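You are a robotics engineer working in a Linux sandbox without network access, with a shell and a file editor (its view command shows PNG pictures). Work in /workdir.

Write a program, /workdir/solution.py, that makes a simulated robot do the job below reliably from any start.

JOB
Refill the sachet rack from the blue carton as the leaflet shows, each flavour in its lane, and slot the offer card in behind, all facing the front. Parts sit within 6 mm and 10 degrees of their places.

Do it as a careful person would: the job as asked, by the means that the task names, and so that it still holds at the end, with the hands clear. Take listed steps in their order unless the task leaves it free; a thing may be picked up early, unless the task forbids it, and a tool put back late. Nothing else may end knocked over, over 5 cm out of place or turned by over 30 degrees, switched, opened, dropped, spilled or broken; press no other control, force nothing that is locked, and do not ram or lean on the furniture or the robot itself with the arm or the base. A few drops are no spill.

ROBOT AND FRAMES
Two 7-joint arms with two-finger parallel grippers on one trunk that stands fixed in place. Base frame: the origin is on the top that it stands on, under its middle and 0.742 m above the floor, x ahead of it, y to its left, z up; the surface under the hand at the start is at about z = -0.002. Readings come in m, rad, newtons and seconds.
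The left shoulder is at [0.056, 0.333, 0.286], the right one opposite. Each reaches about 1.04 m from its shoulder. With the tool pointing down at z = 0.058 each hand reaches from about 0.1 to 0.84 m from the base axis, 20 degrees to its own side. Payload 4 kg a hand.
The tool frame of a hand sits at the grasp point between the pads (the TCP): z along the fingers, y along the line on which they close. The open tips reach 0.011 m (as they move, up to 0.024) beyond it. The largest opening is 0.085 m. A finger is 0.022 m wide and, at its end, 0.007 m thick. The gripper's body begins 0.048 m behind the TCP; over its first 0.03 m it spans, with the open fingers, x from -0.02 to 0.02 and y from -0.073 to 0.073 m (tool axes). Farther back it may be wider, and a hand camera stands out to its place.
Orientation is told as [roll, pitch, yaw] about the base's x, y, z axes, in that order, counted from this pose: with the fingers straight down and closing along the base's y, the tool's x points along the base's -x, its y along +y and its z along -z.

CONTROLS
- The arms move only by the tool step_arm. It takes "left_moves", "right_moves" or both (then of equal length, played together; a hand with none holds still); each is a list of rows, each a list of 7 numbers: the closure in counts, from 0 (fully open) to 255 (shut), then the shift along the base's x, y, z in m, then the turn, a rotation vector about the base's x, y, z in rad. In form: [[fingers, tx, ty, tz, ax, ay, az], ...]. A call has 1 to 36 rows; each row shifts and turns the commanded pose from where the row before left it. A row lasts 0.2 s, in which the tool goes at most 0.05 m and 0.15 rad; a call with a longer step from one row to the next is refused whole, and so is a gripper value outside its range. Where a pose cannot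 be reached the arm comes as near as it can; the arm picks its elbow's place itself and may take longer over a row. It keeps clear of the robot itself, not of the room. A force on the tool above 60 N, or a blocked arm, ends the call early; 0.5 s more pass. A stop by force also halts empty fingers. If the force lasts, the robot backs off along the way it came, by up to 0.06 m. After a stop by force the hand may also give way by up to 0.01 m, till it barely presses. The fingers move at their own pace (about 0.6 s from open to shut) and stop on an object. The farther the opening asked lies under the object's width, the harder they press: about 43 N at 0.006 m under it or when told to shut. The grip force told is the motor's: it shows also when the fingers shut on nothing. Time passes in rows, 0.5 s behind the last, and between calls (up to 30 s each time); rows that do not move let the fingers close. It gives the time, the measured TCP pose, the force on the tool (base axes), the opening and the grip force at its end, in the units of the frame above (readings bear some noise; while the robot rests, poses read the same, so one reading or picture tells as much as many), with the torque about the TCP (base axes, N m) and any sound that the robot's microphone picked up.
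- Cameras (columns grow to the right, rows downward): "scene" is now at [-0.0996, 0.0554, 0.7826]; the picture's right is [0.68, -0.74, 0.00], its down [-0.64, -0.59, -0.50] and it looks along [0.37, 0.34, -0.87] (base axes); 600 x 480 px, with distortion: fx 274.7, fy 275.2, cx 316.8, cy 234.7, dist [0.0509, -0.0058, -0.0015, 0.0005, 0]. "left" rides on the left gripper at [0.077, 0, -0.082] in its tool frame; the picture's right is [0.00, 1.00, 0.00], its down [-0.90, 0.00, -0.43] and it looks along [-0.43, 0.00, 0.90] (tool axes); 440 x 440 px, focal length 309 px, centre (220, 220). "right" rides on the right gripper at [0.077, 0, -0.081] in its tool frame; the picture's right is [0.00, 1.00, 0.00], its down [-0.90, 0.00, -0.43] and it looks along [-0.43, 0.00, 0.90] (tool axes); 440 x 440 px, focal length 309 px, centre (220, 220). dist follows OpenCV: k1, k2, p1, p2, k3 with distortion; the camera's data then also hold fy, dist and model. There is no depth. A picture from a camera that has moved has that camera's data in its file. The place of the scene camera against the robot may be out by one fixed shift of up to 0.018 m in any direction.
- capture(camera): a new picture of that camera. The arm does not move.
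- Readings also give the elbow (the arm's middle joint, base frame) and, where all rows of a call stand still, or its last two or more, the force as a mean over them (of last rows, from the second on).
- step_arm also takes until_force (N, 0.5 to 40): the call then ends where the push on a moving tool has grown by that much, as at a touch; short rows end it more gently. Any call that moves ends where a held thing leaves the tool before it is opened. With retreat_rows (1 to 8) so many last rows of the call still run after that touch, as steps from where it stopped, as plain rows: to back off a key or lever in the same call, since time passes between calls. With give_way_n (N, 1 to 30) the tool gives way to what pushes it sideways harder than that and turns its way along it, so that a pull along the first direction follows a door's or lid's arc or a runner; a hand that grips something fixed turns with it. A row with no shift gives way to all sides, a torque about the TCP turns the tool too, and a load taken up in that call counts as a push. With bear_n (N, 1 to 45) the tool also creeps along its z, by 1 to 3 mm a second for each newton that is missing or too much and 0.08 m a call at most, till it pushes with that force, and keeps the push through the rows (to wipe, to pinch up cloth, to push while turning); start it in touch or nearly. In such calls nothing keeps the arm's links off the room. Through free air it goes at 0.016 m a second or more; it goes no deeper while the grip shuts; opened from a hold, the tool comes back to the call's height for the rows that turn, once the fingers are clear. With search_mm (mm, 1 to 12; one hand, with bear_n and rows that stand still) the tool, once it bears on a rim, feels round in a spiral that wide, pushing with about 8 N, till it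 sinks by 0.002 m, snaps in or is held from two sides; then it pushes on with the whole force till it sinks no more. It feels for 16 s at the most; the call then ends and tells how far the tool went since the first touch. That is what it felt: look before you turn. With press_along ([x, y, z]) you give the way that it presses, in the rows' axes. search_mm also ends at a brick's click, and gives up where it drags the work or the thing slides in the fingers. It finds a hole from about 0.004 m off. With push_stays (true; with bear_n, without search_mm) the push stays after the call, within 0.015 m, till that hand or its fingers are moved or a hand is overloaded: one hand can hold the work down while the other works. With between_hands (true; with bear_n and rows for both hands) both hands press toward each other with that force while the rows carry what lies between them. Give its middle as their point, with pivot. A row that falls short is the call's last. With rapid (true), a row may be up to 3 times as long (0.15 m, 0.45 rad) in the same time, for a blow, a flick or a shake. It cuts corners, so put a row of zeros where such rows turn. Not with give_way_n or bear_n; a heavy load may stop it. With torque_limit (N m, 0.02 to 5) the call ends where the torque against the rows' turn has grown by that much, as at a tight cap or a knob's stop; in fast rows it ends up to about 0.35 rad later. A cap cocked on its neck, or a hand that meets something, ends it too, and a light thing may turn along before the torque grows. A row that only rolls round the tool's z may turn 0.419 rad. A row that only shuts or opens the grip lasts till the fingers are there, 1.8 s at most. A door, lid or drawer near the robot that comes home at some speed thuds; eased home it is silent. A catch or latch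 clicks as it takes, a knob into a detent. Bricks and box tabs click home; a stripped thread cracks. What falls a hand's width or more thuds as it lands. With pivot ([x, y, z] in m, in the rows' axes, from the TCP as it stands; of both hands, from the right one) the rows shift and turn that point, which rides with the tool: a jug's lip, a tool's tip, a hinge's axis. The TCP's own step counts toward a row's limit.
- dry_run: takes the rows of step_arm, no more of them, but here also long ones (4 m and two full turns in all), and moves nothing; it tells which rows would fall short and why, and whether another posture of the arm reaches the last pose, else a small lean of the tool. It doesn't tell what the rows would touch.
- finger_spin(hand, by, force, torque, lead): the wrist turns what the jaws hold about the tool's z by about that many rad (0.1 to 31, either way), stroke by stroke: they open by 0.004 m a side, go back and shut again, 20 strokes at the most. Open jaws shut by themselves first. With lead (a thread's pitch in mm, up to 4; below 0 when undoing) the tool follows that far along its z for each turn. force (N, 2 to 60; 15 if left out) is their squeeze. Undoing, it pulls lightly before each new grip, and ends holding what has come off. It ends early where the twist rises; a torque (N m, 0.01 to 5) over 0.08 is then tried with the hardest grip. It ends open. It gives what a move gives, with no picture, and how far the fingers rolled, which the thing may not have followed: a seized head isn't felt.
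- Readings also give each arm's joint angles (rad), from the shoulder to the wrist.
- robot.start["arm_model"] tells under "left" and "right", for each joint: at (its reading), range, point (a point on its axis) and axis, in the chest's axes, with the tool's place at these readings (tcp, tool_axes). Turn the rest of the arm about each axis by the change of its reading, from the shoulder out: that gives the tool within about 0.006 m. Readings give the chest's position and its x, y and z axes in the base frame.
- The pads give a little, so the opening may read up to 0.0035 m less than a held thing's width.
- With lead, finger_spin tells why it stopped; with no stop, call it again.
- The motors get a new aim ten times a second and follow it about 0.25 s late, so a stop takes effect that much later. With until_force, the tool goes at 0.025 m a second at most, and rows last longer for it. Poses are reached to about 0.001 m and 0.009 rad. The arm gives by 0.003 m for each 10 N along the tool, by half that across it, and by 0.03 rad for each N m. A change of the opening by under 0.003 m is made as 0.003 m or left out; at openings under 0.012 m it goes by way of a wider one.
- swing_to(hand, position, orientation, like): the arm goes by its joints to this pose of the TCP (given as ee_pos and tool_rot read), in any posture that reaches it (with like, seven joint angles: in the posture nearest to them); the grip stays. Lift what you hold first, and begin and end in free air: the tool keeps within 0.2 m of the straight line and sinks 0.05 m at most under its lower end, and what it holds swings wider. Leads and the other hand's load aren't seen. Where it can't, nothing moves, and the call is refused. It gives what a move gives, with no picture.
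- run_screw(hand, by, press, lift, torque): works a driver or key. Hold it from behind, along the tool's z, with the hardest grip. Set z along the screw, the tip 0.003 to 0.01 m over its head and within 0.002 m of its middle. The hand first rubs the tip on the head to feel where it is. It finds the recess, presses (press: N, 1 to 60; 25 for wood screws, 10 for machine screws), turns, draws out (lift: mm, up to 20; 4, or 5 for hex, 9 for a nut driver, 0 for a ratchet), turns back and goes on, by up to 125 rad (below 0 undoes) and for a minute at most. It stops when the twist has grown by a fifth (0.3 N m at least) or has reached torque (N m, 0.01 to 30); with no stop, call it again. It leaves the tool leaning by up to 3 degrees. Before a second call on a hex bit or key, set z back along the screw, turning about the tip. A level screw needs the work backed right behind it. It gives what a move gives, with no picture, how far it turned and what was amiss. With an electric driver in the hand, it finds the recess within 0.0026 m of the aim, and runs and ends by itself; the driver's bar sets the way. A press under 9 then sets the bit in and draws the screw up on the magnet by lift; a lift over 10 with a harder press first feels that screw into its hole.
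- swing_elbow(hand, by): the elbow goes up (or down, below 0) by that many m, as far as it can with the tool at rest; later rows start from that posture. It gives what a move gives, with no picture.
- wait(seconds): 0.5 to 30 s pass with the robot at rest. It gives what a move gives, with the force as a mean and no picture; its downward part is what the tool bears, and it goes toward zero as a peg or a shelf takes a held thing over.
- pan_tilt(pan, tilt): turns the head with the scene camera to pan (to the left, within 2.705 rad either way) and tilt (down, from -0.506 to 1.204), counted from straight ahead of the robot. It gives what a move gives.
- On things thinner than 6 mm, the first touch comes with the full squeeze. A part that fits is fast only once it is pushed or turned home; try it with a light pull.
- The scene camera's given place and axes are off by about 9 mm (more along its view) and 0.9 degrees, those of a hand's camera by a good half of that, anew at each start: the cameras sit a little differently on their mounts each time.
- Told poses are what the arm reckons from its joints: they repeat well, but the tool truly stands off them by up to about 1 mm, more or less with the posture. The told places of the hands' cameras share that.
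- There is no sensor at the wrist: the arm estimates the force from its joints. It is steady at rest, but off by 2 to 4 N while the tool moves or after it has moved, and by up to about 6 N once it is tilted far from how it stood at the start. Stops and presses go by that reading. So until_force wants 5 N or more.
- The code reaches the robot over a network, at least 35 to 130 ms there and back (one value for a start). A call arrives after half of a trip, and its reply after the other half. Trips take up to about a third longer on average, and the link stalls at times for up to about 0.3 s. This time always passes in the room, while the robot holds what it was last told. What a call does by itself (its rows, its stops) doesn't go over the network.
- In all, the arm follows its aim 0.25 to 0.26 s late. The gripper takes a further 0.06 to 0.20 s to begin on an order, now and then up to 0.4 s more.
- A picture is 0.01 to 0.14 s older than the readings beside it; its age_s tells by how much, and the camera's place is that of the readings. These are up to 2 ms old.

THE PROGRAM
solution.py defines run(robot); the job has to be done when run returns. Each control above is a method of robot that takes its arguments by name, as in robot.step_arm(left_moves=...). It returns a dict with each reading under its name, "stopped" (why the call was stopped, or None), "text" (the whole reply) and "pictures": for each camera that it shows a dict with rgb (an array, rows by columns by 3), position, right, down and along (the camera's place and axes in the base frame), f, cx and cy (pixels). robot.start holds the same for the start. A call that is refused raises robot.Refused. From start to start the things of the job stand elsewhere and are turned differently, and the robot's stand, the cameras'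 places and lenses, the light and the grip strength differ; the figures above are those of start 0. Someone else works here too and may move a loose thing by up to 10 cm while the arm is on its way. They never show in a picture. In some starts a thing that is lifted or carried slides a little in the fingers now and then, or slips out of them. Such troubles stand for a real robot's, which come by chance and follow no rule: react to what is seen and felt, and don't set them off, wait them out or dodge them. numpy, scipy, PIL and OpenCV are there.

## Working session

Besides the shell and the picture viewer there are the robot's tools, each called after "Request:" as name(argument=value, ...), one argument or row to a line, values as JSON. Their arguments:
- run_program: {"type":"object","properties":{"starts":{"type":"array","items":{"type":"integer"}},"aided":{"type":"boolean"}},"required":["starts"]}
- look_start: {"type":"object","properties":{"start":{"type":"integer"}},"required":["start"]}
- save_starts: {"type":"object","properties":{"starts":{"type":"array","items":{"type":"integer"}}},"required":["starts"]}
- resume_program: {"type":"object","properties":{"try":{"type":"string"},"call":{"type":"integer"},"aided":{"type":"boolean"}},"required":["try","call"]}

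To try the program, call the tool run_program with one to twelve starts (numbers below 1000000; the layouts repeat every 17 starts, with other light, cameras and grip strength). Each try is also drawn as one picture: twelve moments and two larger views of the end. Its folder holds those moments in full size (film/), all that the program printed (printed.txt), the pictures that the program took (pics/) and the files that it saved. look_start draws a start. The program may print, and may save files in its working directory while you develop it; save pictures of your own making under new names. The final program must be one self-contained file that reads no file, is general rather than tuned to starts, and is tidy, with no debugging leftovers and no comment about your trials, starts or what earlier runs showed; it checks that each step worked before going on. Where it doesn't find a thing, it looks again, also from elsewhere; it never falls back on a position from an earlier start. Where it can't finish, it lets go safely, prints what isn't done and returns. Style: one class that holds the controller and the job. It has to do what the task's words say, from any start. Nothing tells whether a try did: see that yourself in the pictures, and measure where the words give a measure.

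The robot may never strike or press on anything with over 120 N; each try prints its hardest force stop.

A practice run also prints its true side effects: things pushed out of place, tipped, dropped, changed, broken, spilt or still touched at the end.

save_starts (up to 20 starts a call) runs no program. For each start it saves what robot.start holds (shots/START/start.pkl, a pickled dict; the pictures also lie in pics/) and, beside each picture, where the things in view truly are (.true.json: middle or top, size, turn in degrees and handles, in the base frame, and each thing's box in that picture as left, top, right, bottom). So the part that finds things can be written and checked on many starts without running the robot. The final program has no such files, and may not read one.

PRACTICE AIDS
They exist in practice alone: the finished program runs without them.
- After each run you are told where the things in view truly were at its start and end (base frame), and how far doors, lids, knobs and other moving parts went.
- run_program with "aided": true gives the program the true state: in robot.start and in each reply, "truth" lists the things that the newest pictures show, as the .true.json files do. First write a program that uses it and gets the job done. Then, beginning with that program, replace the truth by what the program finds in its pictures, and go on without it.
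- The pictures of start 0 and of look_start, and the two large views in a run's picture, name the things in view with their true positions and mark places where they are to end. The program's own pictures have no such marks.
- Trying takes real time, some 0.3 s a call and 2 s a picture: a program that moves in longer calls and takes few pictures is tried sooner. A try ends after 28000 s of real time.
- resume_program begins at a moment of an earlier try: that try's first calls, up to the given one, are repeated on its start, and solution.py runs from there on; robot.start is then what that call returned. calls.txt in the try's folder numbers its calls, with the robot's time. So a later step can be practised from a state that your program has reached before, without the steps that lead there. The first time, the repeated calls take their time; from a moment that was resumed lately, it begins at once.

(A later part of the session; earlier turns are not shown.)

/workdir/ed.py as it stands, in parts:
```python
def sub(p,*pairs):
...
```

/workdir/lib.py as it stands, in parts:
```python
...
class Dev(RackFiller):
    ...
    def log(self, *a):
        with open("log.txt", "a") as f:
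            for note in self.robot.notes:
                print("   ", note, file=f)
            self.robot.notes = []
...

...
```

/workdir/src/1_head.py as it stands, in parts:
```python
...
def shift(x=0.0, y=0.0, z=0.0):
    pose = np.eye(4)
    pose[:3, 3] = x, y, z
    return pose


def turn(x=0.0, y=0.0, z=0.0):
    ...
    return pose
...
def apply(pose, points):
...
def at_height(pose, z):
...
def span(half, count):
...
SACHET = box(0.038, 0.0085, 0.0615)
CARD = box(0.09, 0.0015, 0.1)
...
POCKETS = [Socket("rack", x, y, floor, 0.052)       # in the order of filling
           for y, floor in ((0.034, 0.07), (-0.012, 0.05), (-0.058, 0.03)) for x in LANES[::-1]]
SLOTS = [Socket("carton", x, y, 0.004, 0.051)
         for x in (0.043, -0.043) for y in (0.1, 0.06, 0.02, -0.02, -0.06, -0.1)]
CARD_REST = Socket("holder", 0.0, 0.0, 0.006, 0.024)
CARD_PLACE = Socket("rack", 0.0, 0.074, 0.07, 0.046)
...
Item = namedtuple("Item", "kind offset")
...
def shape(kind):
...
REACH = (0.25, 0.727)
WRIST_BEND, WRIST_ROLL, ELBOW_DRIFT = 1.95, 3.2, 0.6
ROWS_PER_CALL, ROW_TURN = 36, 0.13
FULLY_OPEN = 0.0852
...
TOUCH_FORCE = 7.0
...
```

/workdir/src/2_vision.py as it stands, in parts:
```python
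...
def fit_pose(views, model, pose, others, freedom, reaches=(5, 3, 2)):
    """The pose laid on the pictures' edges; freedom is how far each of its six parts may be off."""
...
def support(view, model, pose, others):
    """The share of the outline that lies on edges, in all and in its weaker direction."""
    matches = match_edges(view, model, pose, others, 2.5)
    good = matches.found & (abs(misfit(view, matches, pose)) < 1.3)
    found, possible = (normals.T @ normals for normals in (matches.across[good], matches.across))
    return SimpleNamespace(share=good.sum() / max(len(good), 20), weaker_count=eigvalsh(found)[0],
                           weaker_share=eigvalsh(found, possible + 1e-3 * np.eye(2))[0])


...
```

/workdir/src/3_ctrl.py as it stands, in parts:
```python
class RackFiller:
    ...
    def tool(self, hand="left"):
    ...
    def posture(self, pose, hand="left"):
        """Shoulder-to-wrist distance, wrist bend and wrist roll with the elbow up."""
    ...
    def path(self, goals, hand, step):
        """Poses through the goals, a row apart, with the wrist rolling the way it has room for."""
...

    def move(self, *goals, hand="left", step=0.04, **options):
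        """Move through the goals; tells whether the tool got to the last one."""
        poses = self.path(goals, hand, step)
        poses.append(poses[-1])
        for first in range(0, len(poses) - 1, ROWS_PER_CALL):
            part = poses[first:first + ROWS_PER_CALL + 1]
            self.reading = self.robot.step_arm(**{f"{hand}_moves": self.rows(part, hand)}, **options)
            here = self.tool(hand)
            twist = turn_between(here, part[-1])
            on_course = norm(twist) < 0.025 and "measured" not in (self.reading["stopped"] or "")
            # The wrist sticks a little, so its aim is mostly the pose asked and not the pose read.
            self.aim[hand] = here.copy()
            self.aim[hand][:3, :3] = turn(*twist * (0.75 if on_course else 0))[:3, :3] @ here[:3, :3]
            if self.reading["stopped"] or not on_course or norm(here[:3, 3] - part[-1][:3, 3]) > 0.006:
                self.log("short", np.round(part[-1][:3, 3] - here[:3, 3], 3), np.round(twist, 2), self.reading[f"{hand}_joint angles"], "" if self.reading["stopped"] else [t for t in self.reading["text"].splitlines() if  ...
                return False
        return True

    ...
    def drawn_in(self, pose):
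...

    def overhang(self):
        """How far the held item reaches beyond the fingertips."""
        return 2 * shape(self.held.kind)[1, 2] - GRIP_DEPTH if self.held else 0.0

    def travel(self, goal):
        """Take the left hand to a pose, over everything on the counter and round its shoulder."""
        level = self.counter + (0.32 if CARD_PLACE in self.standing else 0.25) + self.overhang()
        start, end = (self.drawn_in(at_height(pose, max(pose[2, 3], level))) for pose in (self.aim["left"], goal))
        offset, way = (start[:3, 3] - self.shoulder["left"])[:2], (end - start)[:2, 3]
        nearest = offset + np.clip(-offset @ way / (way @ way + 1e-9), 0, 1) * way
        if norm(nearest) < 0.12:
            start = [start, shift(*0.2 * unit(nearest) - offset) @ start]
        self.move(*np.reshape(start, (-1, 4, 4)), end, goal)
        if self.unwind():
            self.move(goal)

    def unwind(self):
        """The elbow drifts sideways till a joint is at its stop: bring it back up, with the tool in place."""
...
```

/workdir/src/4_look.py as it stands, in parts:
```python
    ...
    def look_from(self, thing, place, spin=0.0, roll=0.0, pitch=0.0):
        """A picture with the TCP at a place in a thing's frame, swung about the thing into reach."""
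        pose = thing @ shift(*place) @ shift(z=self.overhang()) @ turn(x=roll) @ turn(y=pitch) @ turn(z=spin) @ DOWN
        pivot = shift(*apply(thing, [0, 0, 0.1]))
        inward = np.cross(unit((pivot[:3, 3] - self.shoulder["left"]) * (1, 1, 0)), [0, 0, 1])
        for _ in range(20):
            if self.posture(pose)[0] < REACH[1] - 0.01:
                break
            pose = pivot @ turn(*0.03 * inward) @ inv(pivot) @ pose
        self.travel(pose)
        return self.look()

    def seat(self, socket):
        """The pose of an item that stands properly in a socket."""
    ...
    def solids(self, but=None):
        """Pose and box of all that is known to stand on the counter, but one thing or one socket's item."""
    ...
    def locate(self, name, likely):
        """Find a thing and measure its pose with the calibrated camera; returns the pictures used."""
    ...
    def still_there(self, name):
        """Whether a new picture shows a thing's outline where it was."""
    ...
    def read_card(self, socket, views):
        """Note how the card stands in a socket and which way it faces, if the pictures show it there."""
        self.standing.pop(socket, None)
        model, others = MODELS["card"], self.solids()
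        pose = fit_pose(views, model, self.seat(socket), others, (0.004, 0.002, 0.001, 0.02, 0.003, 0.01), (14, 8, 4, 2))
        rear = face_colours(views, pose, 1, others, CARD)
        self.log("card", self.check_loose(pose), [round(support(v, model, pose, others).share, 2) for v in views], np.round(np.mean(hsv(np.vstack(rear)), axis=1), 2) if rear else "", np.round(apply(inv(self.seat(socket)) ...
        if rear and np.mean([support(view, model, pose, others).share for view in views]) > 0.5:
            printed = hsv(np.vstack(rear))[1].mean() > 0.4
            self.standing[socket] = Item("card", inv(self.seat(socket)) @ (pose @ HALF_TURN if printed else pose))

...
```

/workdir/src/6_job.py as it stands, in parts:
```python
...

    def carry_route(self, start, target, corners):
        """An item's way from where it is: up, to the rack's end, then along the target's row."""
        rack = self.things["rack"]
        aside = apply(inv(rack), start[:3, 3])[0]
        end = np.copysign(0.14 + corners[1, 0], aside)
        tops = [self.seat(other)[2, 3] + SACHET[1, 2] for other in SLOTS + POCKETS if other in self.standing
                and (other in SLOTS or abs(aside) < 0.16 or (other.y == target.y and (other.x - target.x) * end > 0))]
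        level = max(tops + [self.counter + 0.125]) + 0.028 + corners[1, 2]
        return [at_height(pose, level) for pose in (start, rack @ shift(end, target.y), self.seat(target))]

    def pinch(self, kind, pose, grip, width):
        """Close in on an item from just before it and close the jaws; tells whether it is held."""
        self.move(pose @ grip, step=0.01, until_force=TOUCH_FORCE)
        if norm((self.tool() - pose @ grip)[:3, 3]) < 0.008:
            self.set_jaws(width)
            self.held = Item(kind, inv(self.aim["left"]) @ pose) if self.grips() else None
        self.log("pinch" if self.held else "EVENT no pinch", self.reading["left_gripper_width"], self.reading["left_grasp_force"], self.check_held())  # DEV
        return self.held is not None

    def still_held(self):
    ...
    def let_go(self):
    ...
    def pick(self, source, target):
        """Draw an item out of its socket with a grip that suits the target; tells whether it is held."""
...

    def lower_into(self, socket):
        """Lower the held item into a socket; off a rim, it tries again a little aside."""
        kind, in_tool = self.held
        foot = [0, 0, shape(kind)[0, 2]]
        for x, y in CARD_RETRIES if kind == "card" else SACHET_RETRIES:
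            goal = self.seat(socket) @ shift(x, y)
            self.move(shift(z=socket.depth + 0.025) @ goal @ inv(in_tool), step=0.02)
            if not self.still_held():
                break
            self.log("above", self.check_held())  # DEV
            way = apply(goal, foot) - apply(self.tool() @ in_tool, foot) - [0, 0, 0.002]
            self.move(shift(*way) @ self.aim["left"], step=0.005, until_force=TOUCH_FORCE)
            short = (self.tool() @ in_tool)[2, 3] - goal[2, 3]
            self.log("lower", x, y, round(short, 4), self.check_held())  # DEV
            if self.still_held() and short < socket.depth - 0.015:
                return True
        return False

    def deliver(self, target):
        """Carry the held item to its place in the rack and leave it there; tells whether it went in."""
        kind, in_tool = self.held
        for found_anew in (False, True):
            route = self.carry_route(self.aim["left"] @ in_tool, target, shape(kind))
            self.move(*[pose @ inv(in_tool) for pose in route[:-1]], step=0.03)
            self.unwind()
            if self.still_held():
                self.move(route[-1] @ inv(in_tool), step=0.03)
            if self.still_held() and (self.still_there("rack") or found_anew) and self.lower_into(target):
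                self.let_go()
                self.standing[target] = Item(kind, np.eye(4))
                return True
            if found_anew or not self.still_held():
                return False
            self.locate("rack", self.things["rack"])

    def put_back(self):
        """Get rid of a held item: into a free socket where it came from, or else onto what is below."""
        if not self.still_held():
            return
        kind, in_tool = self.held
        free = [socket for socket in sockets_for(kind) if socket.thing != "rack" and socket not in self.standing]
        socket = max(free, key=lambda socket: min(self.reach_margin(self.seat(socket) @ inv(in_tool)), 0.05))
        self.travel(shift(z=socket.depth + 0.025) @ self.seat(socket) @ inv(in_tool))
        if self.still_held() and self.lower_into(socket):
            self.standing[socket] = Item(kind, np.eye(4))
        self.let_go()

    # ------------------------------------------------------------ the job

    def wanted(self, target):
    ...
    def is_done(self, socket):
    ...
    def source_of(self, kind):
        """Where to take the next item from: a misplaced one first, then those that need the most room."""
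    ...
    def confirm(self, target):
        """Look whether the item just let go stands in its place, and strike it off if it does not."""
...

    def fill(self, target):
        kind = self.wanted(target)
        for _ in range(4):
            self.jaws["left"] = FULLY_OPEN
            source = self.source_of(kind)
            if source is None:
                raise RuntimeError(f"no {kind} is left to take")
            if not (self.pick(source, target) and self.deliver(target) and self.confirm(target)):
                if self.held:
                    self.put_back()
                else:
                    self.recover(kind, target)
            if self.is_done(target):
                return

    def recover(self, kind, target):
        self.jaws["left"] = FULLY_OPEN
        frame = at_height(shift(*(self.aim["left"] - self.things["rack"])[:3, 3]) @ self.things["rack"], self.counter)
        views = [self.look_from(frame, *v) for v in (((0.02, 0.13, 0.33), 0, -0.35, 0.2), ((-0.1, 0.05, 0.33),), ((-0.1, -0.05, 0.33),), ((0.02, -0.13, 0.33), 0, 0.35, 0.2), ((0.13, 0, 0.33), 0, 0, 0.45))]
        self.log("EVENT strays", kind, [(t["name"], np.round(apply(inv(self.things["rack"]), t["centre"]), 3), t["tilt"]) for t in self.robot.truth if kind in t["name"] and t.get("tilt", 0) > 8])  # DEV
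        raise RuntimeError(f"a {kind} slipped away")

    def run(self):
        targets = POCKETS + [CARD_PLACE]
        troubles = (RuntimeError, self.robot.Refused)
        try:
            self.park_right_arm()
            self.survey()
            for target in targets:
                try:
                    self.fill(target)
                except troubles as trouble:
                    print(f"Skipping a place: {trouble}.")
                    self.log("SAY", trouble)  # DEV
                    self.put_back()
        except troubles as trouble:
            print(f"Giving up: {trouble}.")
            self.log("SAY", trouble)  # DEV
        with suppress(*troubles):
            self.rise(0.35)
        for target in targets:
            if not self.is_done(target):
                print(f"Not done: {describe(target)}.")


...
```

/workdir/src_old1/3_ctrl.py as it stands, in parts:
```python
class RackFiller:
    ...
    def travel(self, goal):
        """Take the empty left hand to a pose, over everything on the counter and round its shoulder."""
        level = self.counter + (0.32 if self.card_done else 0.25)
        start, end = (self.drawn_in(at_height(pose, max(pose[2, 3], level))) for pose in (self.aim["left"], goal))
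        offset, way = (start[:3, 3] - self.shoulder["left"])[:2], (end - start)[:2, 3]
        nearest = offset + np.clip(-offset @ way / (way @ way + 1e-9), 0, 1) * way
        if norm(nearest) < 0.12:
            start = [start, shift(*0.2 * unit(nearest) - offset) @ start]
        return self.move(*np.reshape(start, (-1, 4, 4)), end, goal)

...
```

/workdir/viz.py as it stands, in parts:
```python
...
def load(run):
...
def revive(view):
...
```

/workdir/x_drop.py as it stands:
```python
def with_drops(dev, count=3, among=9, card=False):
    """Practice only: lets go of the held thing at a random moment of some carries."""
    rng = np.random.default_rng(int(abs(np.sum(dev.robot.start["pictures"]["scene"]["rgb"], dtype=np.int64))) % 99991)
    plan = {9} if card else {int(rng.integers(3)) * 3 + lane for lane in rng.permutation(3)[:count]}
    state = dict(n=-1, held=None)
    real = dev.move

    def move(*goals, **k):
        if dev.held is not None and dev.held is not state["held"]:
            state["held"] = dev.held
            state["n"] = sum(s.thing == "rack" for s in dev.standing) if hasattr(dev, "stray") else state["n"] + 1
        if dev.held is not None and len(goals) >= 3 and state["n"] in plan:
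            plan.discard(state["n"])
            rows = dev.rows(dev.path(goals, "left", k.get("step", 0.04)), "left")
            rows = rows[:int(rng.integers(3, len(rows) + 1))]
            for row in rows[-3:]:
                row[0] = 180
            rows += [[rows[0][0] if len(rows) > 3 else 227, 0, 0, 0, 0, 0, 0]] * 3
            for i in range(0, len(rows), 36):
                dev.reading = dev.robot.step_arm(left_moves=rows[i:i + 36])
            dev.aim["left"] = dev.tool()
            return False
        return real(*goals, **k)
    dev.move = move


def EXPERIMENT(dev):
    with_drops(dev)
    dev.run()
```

View /workdir/v/a.png

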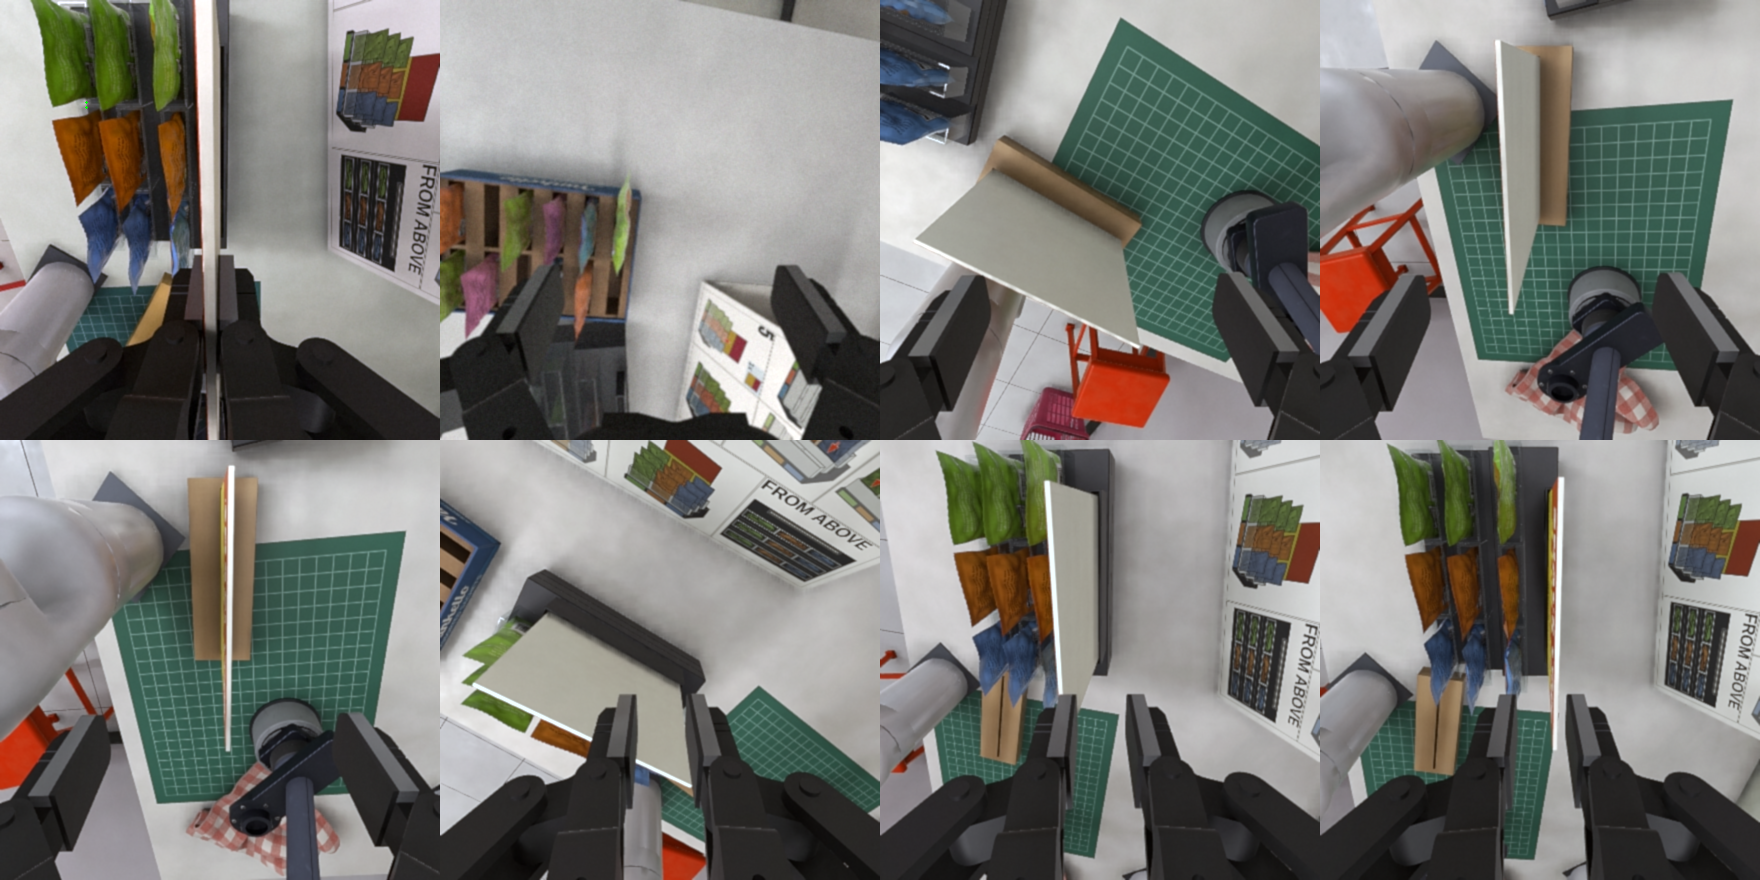

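View /workdir/runs/015_start31/film.png

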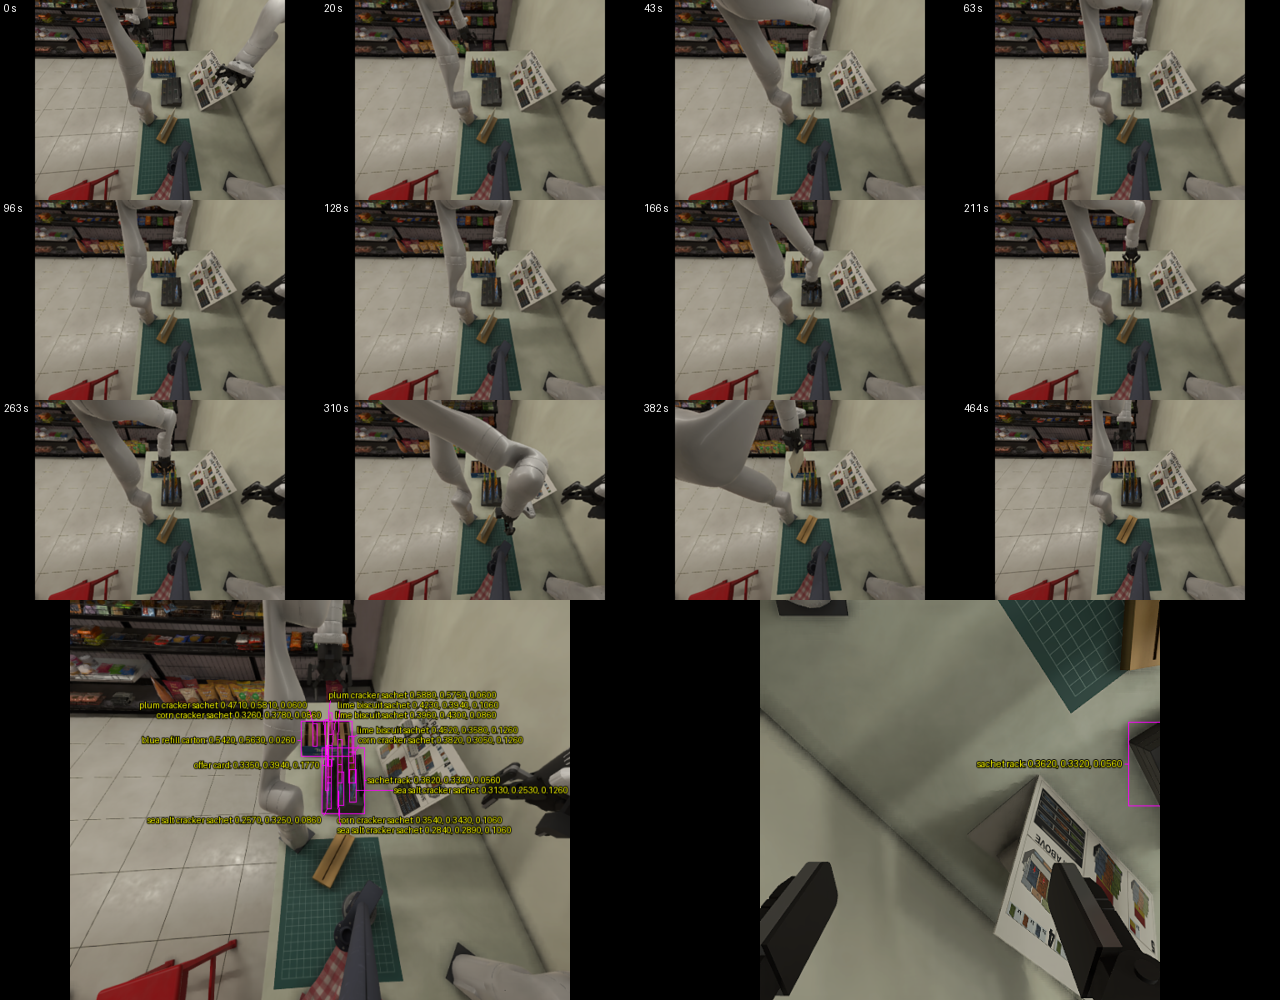

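```bash
cd /workdir && python3 - <<'E'
from ed import sub
sub('src/1_head.py',('WRIST_BEND, WRIST_ROLL, ELBOW_DRIFT = 1.95,','WRIST_BEND, WRIST_ROLL, ELBOW_DRIFT = 1.88,'))
sub('src/2_vision.py',('eigvalsh(found, possible + 1e-3 * np.eye(2))[0]','eigvalsh(found + np.eye(2), possible + np.eye(2))[0]'))
sub('src/3_ctrl.py',(('    def overhang(','    def travel('),''),(' + self.overhang()',''),('Take the left hand to a pose','Take the empty left hand to a pose'))
sub('src/4_look.py',(' @ shift(z=self.overhang())',''),
('''            if self.posture(pose)[0] < REACH[1] - 0.01:
                break
            pose = pivot''','''            distance, bend, _ = self.posture(pose)
            if distance < REACH[1] - 0.01 and bend < WRIST_BEND - 0.05:
                break
            pose = pivot'''),
('''        pose = fit_pose(views, model, self.seat(socket), others, (0.004, 0.002, 0.001, 0.02, 0.003, 0.01), (14, 8, 4, 2))
''','''        foot = shift(z=CARD[0, 2])
        fits = [fit_pose(views, model, self.seat(socket) @ foot @ turn(x=lean) @ inv(foot), others,
                         (0.003, 0.001, 0.001, 0.01, 0.003, 0.01), reaches)
                for lean, reaches in product(span(0.045, 7), ((6, 3, 2), (2, 2)))]
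        pose, share = max(((pose, np.mean([support(view, model, pose, others).share for view in views]))
                           for pose in fits), key=lambda fit: fit[1])
'''),
('if rear and np.mean([support(view, model, pose, others).share for view in views]) > 0.5:','if rear and share > 0.5:'))
sub('src/6_job.py',
(('    def carry_route','    def pinch('),'''    def carry_route(self, start, target, corners):
        """An item's way from where it is: up, to a place with a view of the rack's end, then along its row."""
        rack = self.things["rack"]
        aside = apply(inv(rack), start[:3, 3])[0]
        end = np.copysign(0.14 + corners[1, 0], aside)
        tops = [self.seat(other)[2, 3] + SACHET[1, 2] for other in SLOTS + POCKETS if other in self.standing
                and (other in SLOTS or abs(aside) < 0.16 or (other.y == target.y and (other.x - target.x) * end > 0))]
        level = max(tops + [self.counter + 0.125]) + 0.028 + corners[1, 2]
        outlook = rack @ shift(end, target.y + (0.045 if target == CARD_PLACE else 0))
        return [at_height(pose, level) for pose in (start, outlook, self.seat(target))]

'''),
('''    def lower_into(self, socket):
        """Lower the held item into a socket; off a rim, it tries again a little aside."""
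''','''    def stand_in(self, socket, offset):
        """Lower the held item into a socket and let go; off a rim, it tries again a little aside."""
'''),
('goal = self.seat(socket) @ shift(x, y)','goal = self.seat(socket) @ shift(x, y) @ offset'),
('''            if self.still_held() and short < socket.depth - 0.015:
                return True
''','''            if self.still_held() and short < socket.depth - 0.015:
                self.let_go()
                self.standing[socket] = Item(kind, offset)
                return True
'''),
(('    def deliver(','    # ------------------------------------------------------------ the job'),'''    def deliver(self, target):
        """Carry the held item to its place in the rack, if that has stayed; tells whether it went in."""
        kind, in_tool = self.held
        *way, above = [pose @ inv(in_tool) for pose in self.carry_route(self.aim["left"] @ in_tool, target, shape(kind))]
        self.move(*way, step=0.03)
        self.unwind()
        if not (self.still_held() and self.still_there("rack")):
            return False
        self.move(above, step=0.03)
        return self.still_held() and self.stand_in(target, np.eye(4))

    def put_away(self, socket, offset):
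        """Carry the held item over all the others and stand it in a socket."""
        kind, in_tool = self.held
        tops = [(pose @ shift(z=corners[1, 2]))[2, 3] for pose, corners in self.solids()]
        level = max(tops) + 0.028 + shape(kind)[1, 2]
        self.move(*[self.drawn_in(at_height(pose, level) @ inv(in_tool))
                    for pose in (self.aim["left"] @ in_tool, self.seat(socket) @ offset)], step=0.03)
        return self.still_held() and self.stand_in(socket, offset)

    def set_down(self):
        """Lower a held item till it rests on something, and let go."""
        if self.still_held():
            self.move(at_height(self.aim["left"], self.counter + 0.03), step=0.005, until_force=TOUCH_FORCE)
            self.let_go()

'''),
(('    def fill(','    def run('),'''    def fill(self, target):
        kind = self.wanted(target)
        for _ in range(4):
            self.jaws["left"] = FULLY_OPEN
            source = self.source_of(kind)
            if source is None:
                raise RuntimeError(f"no {kind} is left to take")
            offset = self.standing[source].offset
            if not (self.pick(source, target) and self.deliver(target) and self.confirm(target)):
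                if self.held and self.put_away(source, offset):
                    self.locate("rack", self.things["rack"])
                else:
                    self.set_down()
                    self.recover(kind, target)
            if self.is_done(target):
                return

    def recover(self, kind, target):
        self.jaws["left"] = FULLY_OPEN
        x, y, _ = apply(inv(self.things["rack"]), self.aim["left"][:3, 3])
        frame = self.things["rack"] @ shift(np.clip(x - 0.03, -0.4, 0.05), np.clip(y, -0.1, 0.08))
        views = [self.look_from(frame, *v) for v in (((0.12, 0.13, 0.3), 0, -0.35, 0.5), ((-0.02, 0.17, 0.3), 0, -0.45, 0.1), ((-0.1, 0.05, 0.3),), ((-0.1, -0.05, 0.3),), ((-0.02, -0.17, 0.3), 0, 0.45, 0.1), ((0.12, -0.1, 0.3), 0, 0.25, 0.5))]
        self.log("EVENT strays", kind, [(t["name"][:4], np.round(apply(inv(self.things["rack"]), t["centre"]), 3), t["tilt"]) for t in self.robot.truth if kind in t["name"] and t.get("tilt", 0) > 8])  # DEV
        raise RuntimeError(f"a {kind} slipped away")

'''),
('self.put_back()','self.set_down()'))
sub('x_drop.py',(('    def move(','    dev.move'),'''    def move(*goals, **k):
        carrying = dev.held is not None and k.get("step") == 0.03
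        if carrying and dev.held is not state["held"]:
            state["held"] = dev.held
            state["n"] = state["target"]
            state["leg"] = int(rng.random() < 0.35)
        if carrying and state["n"] in plan:
            state["leg"] -= 1
            if state["leg"] < 0:
                plan.discard(state["n"])
                rows = dev.rows(dev.path(goals, "left", 0.03), "left")
                shut = rows[0][0]
                rows = rows[:int(rng.integers(min(3, len(rows)), len(rows) + 1))]
                for row in rows[-3:]:
                    row[0] = 180
                rows += [[180, 0, 0, 0, 0, 0, 0]] * 2 + [[shut, 0, 0, 0, 0, 0, 0]] * 3
                for i in range(0, len(rows), 36):
                    dev.reading = dev.robot.step_arm(left_moves=rows[i:i + 36])
                dev.aim["left"] = dev.tool()
                return False
        return real(*goals, **k)
    fill = dev.fill

    def fill_(target):
        state["target"] = (POCKETS + [CARD_PLACE]).index(target)
        return fill(target)
    dev.fill = fill_
'''))
E
./build.sh dev x_drop.py; cat > t11.py <<'E'
from viz import *
import glob
for run in sorted(glob.glob('runs/015_*')):
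    V=load(run[5:]); L=open(run+'/log.txt').read().splitlines()
    I=[int(l.split(' v')[1].split(']')[0]) for l in L if '] card ' in l]
    for i,s in zip(I,(CARD_REST,CARD_PLACE)):
        d=revive(V[min(i+1,len(V)-1)] if s==CARD_REST else V[i]); d.robot.truth=V[i].truth; d.read_card(s,V[i-2:i+1])
E
python3 t11.py | sed 's/  */ /g'
```

```text
card offe true-est [-0.5 0.6 0.1] yaw -0.6 tilt 1 [0.71, 0.94, 0.87] [28.63 0.08 0.76] [-0.3 2.5 0.3]
card offe true-est [ 0.8 0.1 -0.6] yaw -0.2 tilt 0 [0.71, 0.99, 0.9] [28.63 0.08 0.82] [-1.3 -0. 1. ]
card offe true-est [ 0.1 -0.5 0. ] yaw 0.3 tilt 1 [0.67, 0.77, 0.8] [45.35 0.13 0.83] [-0.1 2.2 1.7]
card offe true-est [ 0.8 0.2 -0.4] yaw -0.6 tilt 1 [0.78, 0.99, 0.96] [41.47 0.14 0.81] [-0.2 2.3 2.1]
card offe true-est [0.4 0.2 0.7] yaw -0.5 tilt 1 [0.69, 0.95, 0.9] [39.07 0.15 0.63] [-0.2 2.3 1.5]
card offe true-est [10.7 -3.1 13.9] yaw -1.6 tilt 3 [0.12, 0.27, 0.64] [26.55 0.08 1.06] [ 2.1 -2.2 -0.1]
card offe true-est [ 0. 0.9 -0.7] yaw 0.2 tilt 1 [0.8, 0.89, 0.8] [55.18 0.08 0.77] [0. 2.3 0.1]
card offe true-est [-0.3 0.5 -1.1] yaw 0.0 tilt 1 [0.81, 0.99, 0.85] [51.74 0.09 0.87] [-0.9 -1.5 0.4]
card offe true-est [ 0.3 -0.1 0.7] yaw -0.2 tilt 1 [0.7, 0.89, 0.87] [222.8 0.06 0.66] [-0.3 2. 0.8]
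card offe true-est [1.1 0.1 0.7] yaw -0.2 tilt 2 [0.73, 1.0, 0.9] [14.2 0.07 0.69] [0.3 2.4 0.8]
card offe true-est [ 0.8 -0.2 -0.3] yaw 0.1 tilt 1 [0.67, 0.96, 0.88] [30.39 0.11 0.7 ] [-0.2 2.4 1.3]
card offe true-est [1.2 0.5 0.3] yaw -0.7 tilt 2 [0.73, 1.0, 1.0] [27.83 0.11 0.77] [0.2 2.8 0.7]
card offe true-est [-0.4 -0.4 0.7] yaw 0.5 tilt 1 [0.71, 0.93, 0.84] [44.91 0.09 0.76] [0. 2.2 1. ]
card offe true-est [ 0.3 -0.6 0.8] yaw 0.2 tilt 1 [0.75, 0.99, 0.96] [36.25 0.09 0.91] [-0.6 2.2 0.8]
card offe true-est [0.2 0.7 0.1] yaw -0.5 tilt 1 [0.71, 0.99, 0.78] [44.72 0.09 0.76] [-0.3 2.7 1.8]
card offe true-est [0.7 0.3 0.3] yaw -0.3 tilt 2 [0.64, 1.0, 0.9] [39.93 0.09 0.83] [-0.2 -2.2 1.6]
```

Request:
run_program(
  starts=[31,25],
  aided=true,
)

```text
start 31: the program ran to its end; ended at 364 s after 224 calls; force stops 0; side effects: none; picture: runs/016_start31/film.png
truly, at the start (base frame, m): sachet rack middle [0.362, 0.332, 0.056], turned -143.0 degrees; corn cracker sachet middle [0.511, 0.667, 0.06], turned -140.0 degrees; lime biscuit sachet middle [0.445, 0.612, 0.06], turned -140.0 degrees; sea salt cracker sachet middle [0.537, 0.636, 0.06], turned 40.0 degrees; lime biscuit sachet middle [0.562, 0.606, 0.06], turned -140.0 degrees; corn cracker sachet middle [0.496, 0.55, 0.06], turned 40.0 degrees; sea salt cracker sachet middle [0.522, 0.52, 0.06], turned -140.0 degrees; sea salt cracker sachet middle [0.614, 0.544, 0.06], turned -140.0 degrees; corn cracker sachet middle [0.548, 0.489, 0.06], turned -140.0 degrees; lime biscuit sachet middle [0.639, 0.513, 0.06], turned 40.0 degrees; offer card middle [0.085, 0.16, 0.101], turned -171.0 degrees; plum cracker sachet middle [0.471, 0.581, 0.06], turned -140.0 degrees; sachet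 rack leaflet middle [0.583, 0.116, 0.127], turned -135.0 degrees; plum cracker sachet middle [0.588, 0.575, 0.06], turned -140.0 degrees; blue refill carton middle [0.542, 0.563, 0.026], turned -140.0 degrees
truly, at the end (base frame, m): sachet rack middle [0.362, 0.332, 0.056], turned -143.0 degrees; corn cracker sachet middle [0.355, 0.341, 0.106], turned -143.0 degrees; lime biscuit sachet middle [0.277, 0.459, 0.003], turned -66.0 degrees; sea salt cracker sachet middle [0.313, 0.253, 0.126], turned -143.0 degrees; lime biscuit sachet middle [0.425, 0.393, 0.106], turned -143.0 degrees; corn cracker sachet middle [0.383, 0.305, 0.126], turned -143.0 degrees; sea salt cracker sachet middle [0.257, 0.326, 0.086], turned -143.0 degrees; sea salt cracker sachet middle [0.601, 0.377, 0.003], turned 103.0 degrees; corn cracker sachet middle [0.411, 0.435, 0.104], turned -132.0 degrees; lime biscuit sachet middle [0.451, 0.357, 0.126], turned -143.0 degrees; offer card middle [0.408, 0.271, 0.165], turned -143.0 degrees; sachet rack leaflet middle [0.583, 0.116, 0.127], turned -135.0 degrees; plum cracker sachet middle [0.471, 0.581, 0.06], turned -140.0 degrees
Skipping a place: a sea salt slipped away.
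Skipping a place: a corn slipped away.
Skipping a place: a lime slipped away.
Not done: the right sachet of the middle row.
Not done: the middle sachet of the front row.
Not done: the left sachet of the front row.

start 25: the program ran to its end; ended at 354 s after 235 calls; force stops 0; side effects: none; picture: runs/016_start25/film.png
truly, at the start (base frame, m): sachet rack middle [0.326, 0.389, 0.056], turned -152.0 degrees; corn cracker sachet middle [0.398, 0.732, 0.06], turned -127.0 degrees; lime biscuit sachet middle [0.346, 0.664, 0.06], turned -127.0 degrees; sea salt cracker sachet middle [0.429, 0.708, 0.06], turned 53.0 degrees; lime biscuit sachet middle [0.461, 0.684, 0.06], turned -127.0 degrees; corn cracker sachet middle [0.409, 0.615, 0.06], turned 53.0 degrees; sea salt cracker sachet middle [0.441, 0.591, 0.06], turned -127.0 degrees; sea salt cracker sachet middle [0.525, 0.635, 0.06], turned -127.0 degrees; corn cracker sachet middle [0.473, 0.567, 0.06], turned -127.0 degrees; lime biscuit sachet middle [0.557, 0.611, 0.06], turned 53.0 degrees; offer card middle [0.14, 0.148, 0.101], turned -137.0 degrees; sachet rack leaflet middle [0.567, 0.141, 0.127], turned -147.0 degrees; plum cracker sachet middle [0.377, 0.639, 0.06], turned -127.0 degrees; plum cracker sachet middle [0.493, 0.659, 0.06], turned -127.0 degrees; card holder middle [0.138, 0.15, 0.01], turned -137.0 degrees; blue refill carton middle [0.451, 0.637, 0.026], turned -127.0 degrees
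truly, at the end (base frame, m): sachet rack middle [0.326, 0.389, 0.056], turned -152.0 degrees; corn cracker sachet middle [0.322, 0.401, 0.106], turned -152.0 degrees; lime biscuit sachet middle [0.375, 0.482, 0.086], turned -152.0 degrees; sea salt cracker sachet middle [0.265, 0.32, 0.126], turned -152.0 degrees; lime biscuit sachet middle [0.437, 0.538, 0.099], turned 180.0 degrees; corn cracker sachet middle [0.456, 0.526, 0.082], turned 41.0 degrees; sea salt cracker sachet middle [0.495, 0.513, 0.06], turned -130.0 degrees; sea salt cracker sachet middle [0.244, 0.358, 0.106], turned -152.0 degrees; corn cracker sachet middle [0.298, 0.439, 0.086], turned -152.0 degrees; lime biscuit sachet middle [0.42, 0.401, 0.126], turned -152.0 degrees; offer card middle [0.361, 0.323, 0.165], turned -152.0 degrees; plum cracker sachet middle [0.434, 0.567, 0.06], turned -130.0 degrees; sachet rack leaflet middle [0.567, 0.141, 0.127], turned -147.0 degrees; blue refill carton middle [0.508, 0.559, 0.026], turned -130.0 degrees; plum cracker sachet middle [0.55, 0.579, 0.06], turned -130.0 degrees
Skipping a place: a corn slipped away.
Skipping a place: a lime slipped away.
Skipping a place: a sea salt slipped away.
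Not done: the middle sachet of the back row.
Not done: the left sachet of the middle row.
Not done: the right sachet of the front row.
```

```bash
cd /workdir && python3 summ.py 016 s | grep -v SOUND | cut -c1-200
```

```text
== 016_start25 [354 v67] EN placed 6 worst 1.8 slides [] [-0.4 0.6 -1.1] [-0.8 0.1 -1.1] cal 1
    [97 v16] EVENT lost [-0.181 -0.125 0.261]
    [109 v22] EVENT strays corn [('corn', array([-0.185, -0.139, 0.107]), 25)]
    [109 v22] SAY a corn slipped away
     EVENT moved blue refill carton [0.451, 0.637, 0.026] -127.0 -> [0.509, 0.558, 0.026] -130.0
    [199 v32] EVENT track carton 0.03 0.01 [-0. 1.1 0. ] err [-28.7 -92.7 -1.1] yaw 2.82
    [223 v38] EVENT lost [-0.197 -0.029 0.261]
    [234 v44] EVENT strays lime [('lime', array([-0.169, -0.056, 0.106]), 74)]
    [234 v44] SAY a lime slipped away
    [240 v45] EVENT no pinch 0.0288 0.1 
     EVENT moved blue refill carton [0.509, 0.558, 0.026] -130.0 -> [0.506, 0.559, 0.026] -130.0
    [258 v51] EVENT strays sea salt []
    [258 v51] SAY a sea salt slipped away
     EVENT moved blue refill carton [0.506, 0.559, 0.026] -130.0 -> [0.508, 0.558, 0.026] -130.0
== 016_start31 [364 v63] EN placed 6 worst 1.5 slides [] [ 0.4 0.1 -2. ] [-0.4 0.1 -2. ] cal 1
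    [160 v22] EVENT lost [-0.178 -0.011 0.26 ]
    [173 v28] EVENT strays sea salt [('sea ', array([-0.146, -0.013, 0.138]), 68)]
    [173 v28] SAY a sea salt slipped away
    [272 v39] EVENT lost [-0. -0.058 0.261]
    [288 v45] EVENT strays corn [('corn', array([-0.101, -0.058, 0.111]), 58)]
    [288 v45] SAY a corn slipped away
    [304 v47] EVENT lost [-0.088 -0.059 0.261]
    [315 v53] EVENT strays lime [('lime', array([-0.009, -0.153, 0.01 ]), 90)]
    [315 v53] SAY a lime slipped away
```

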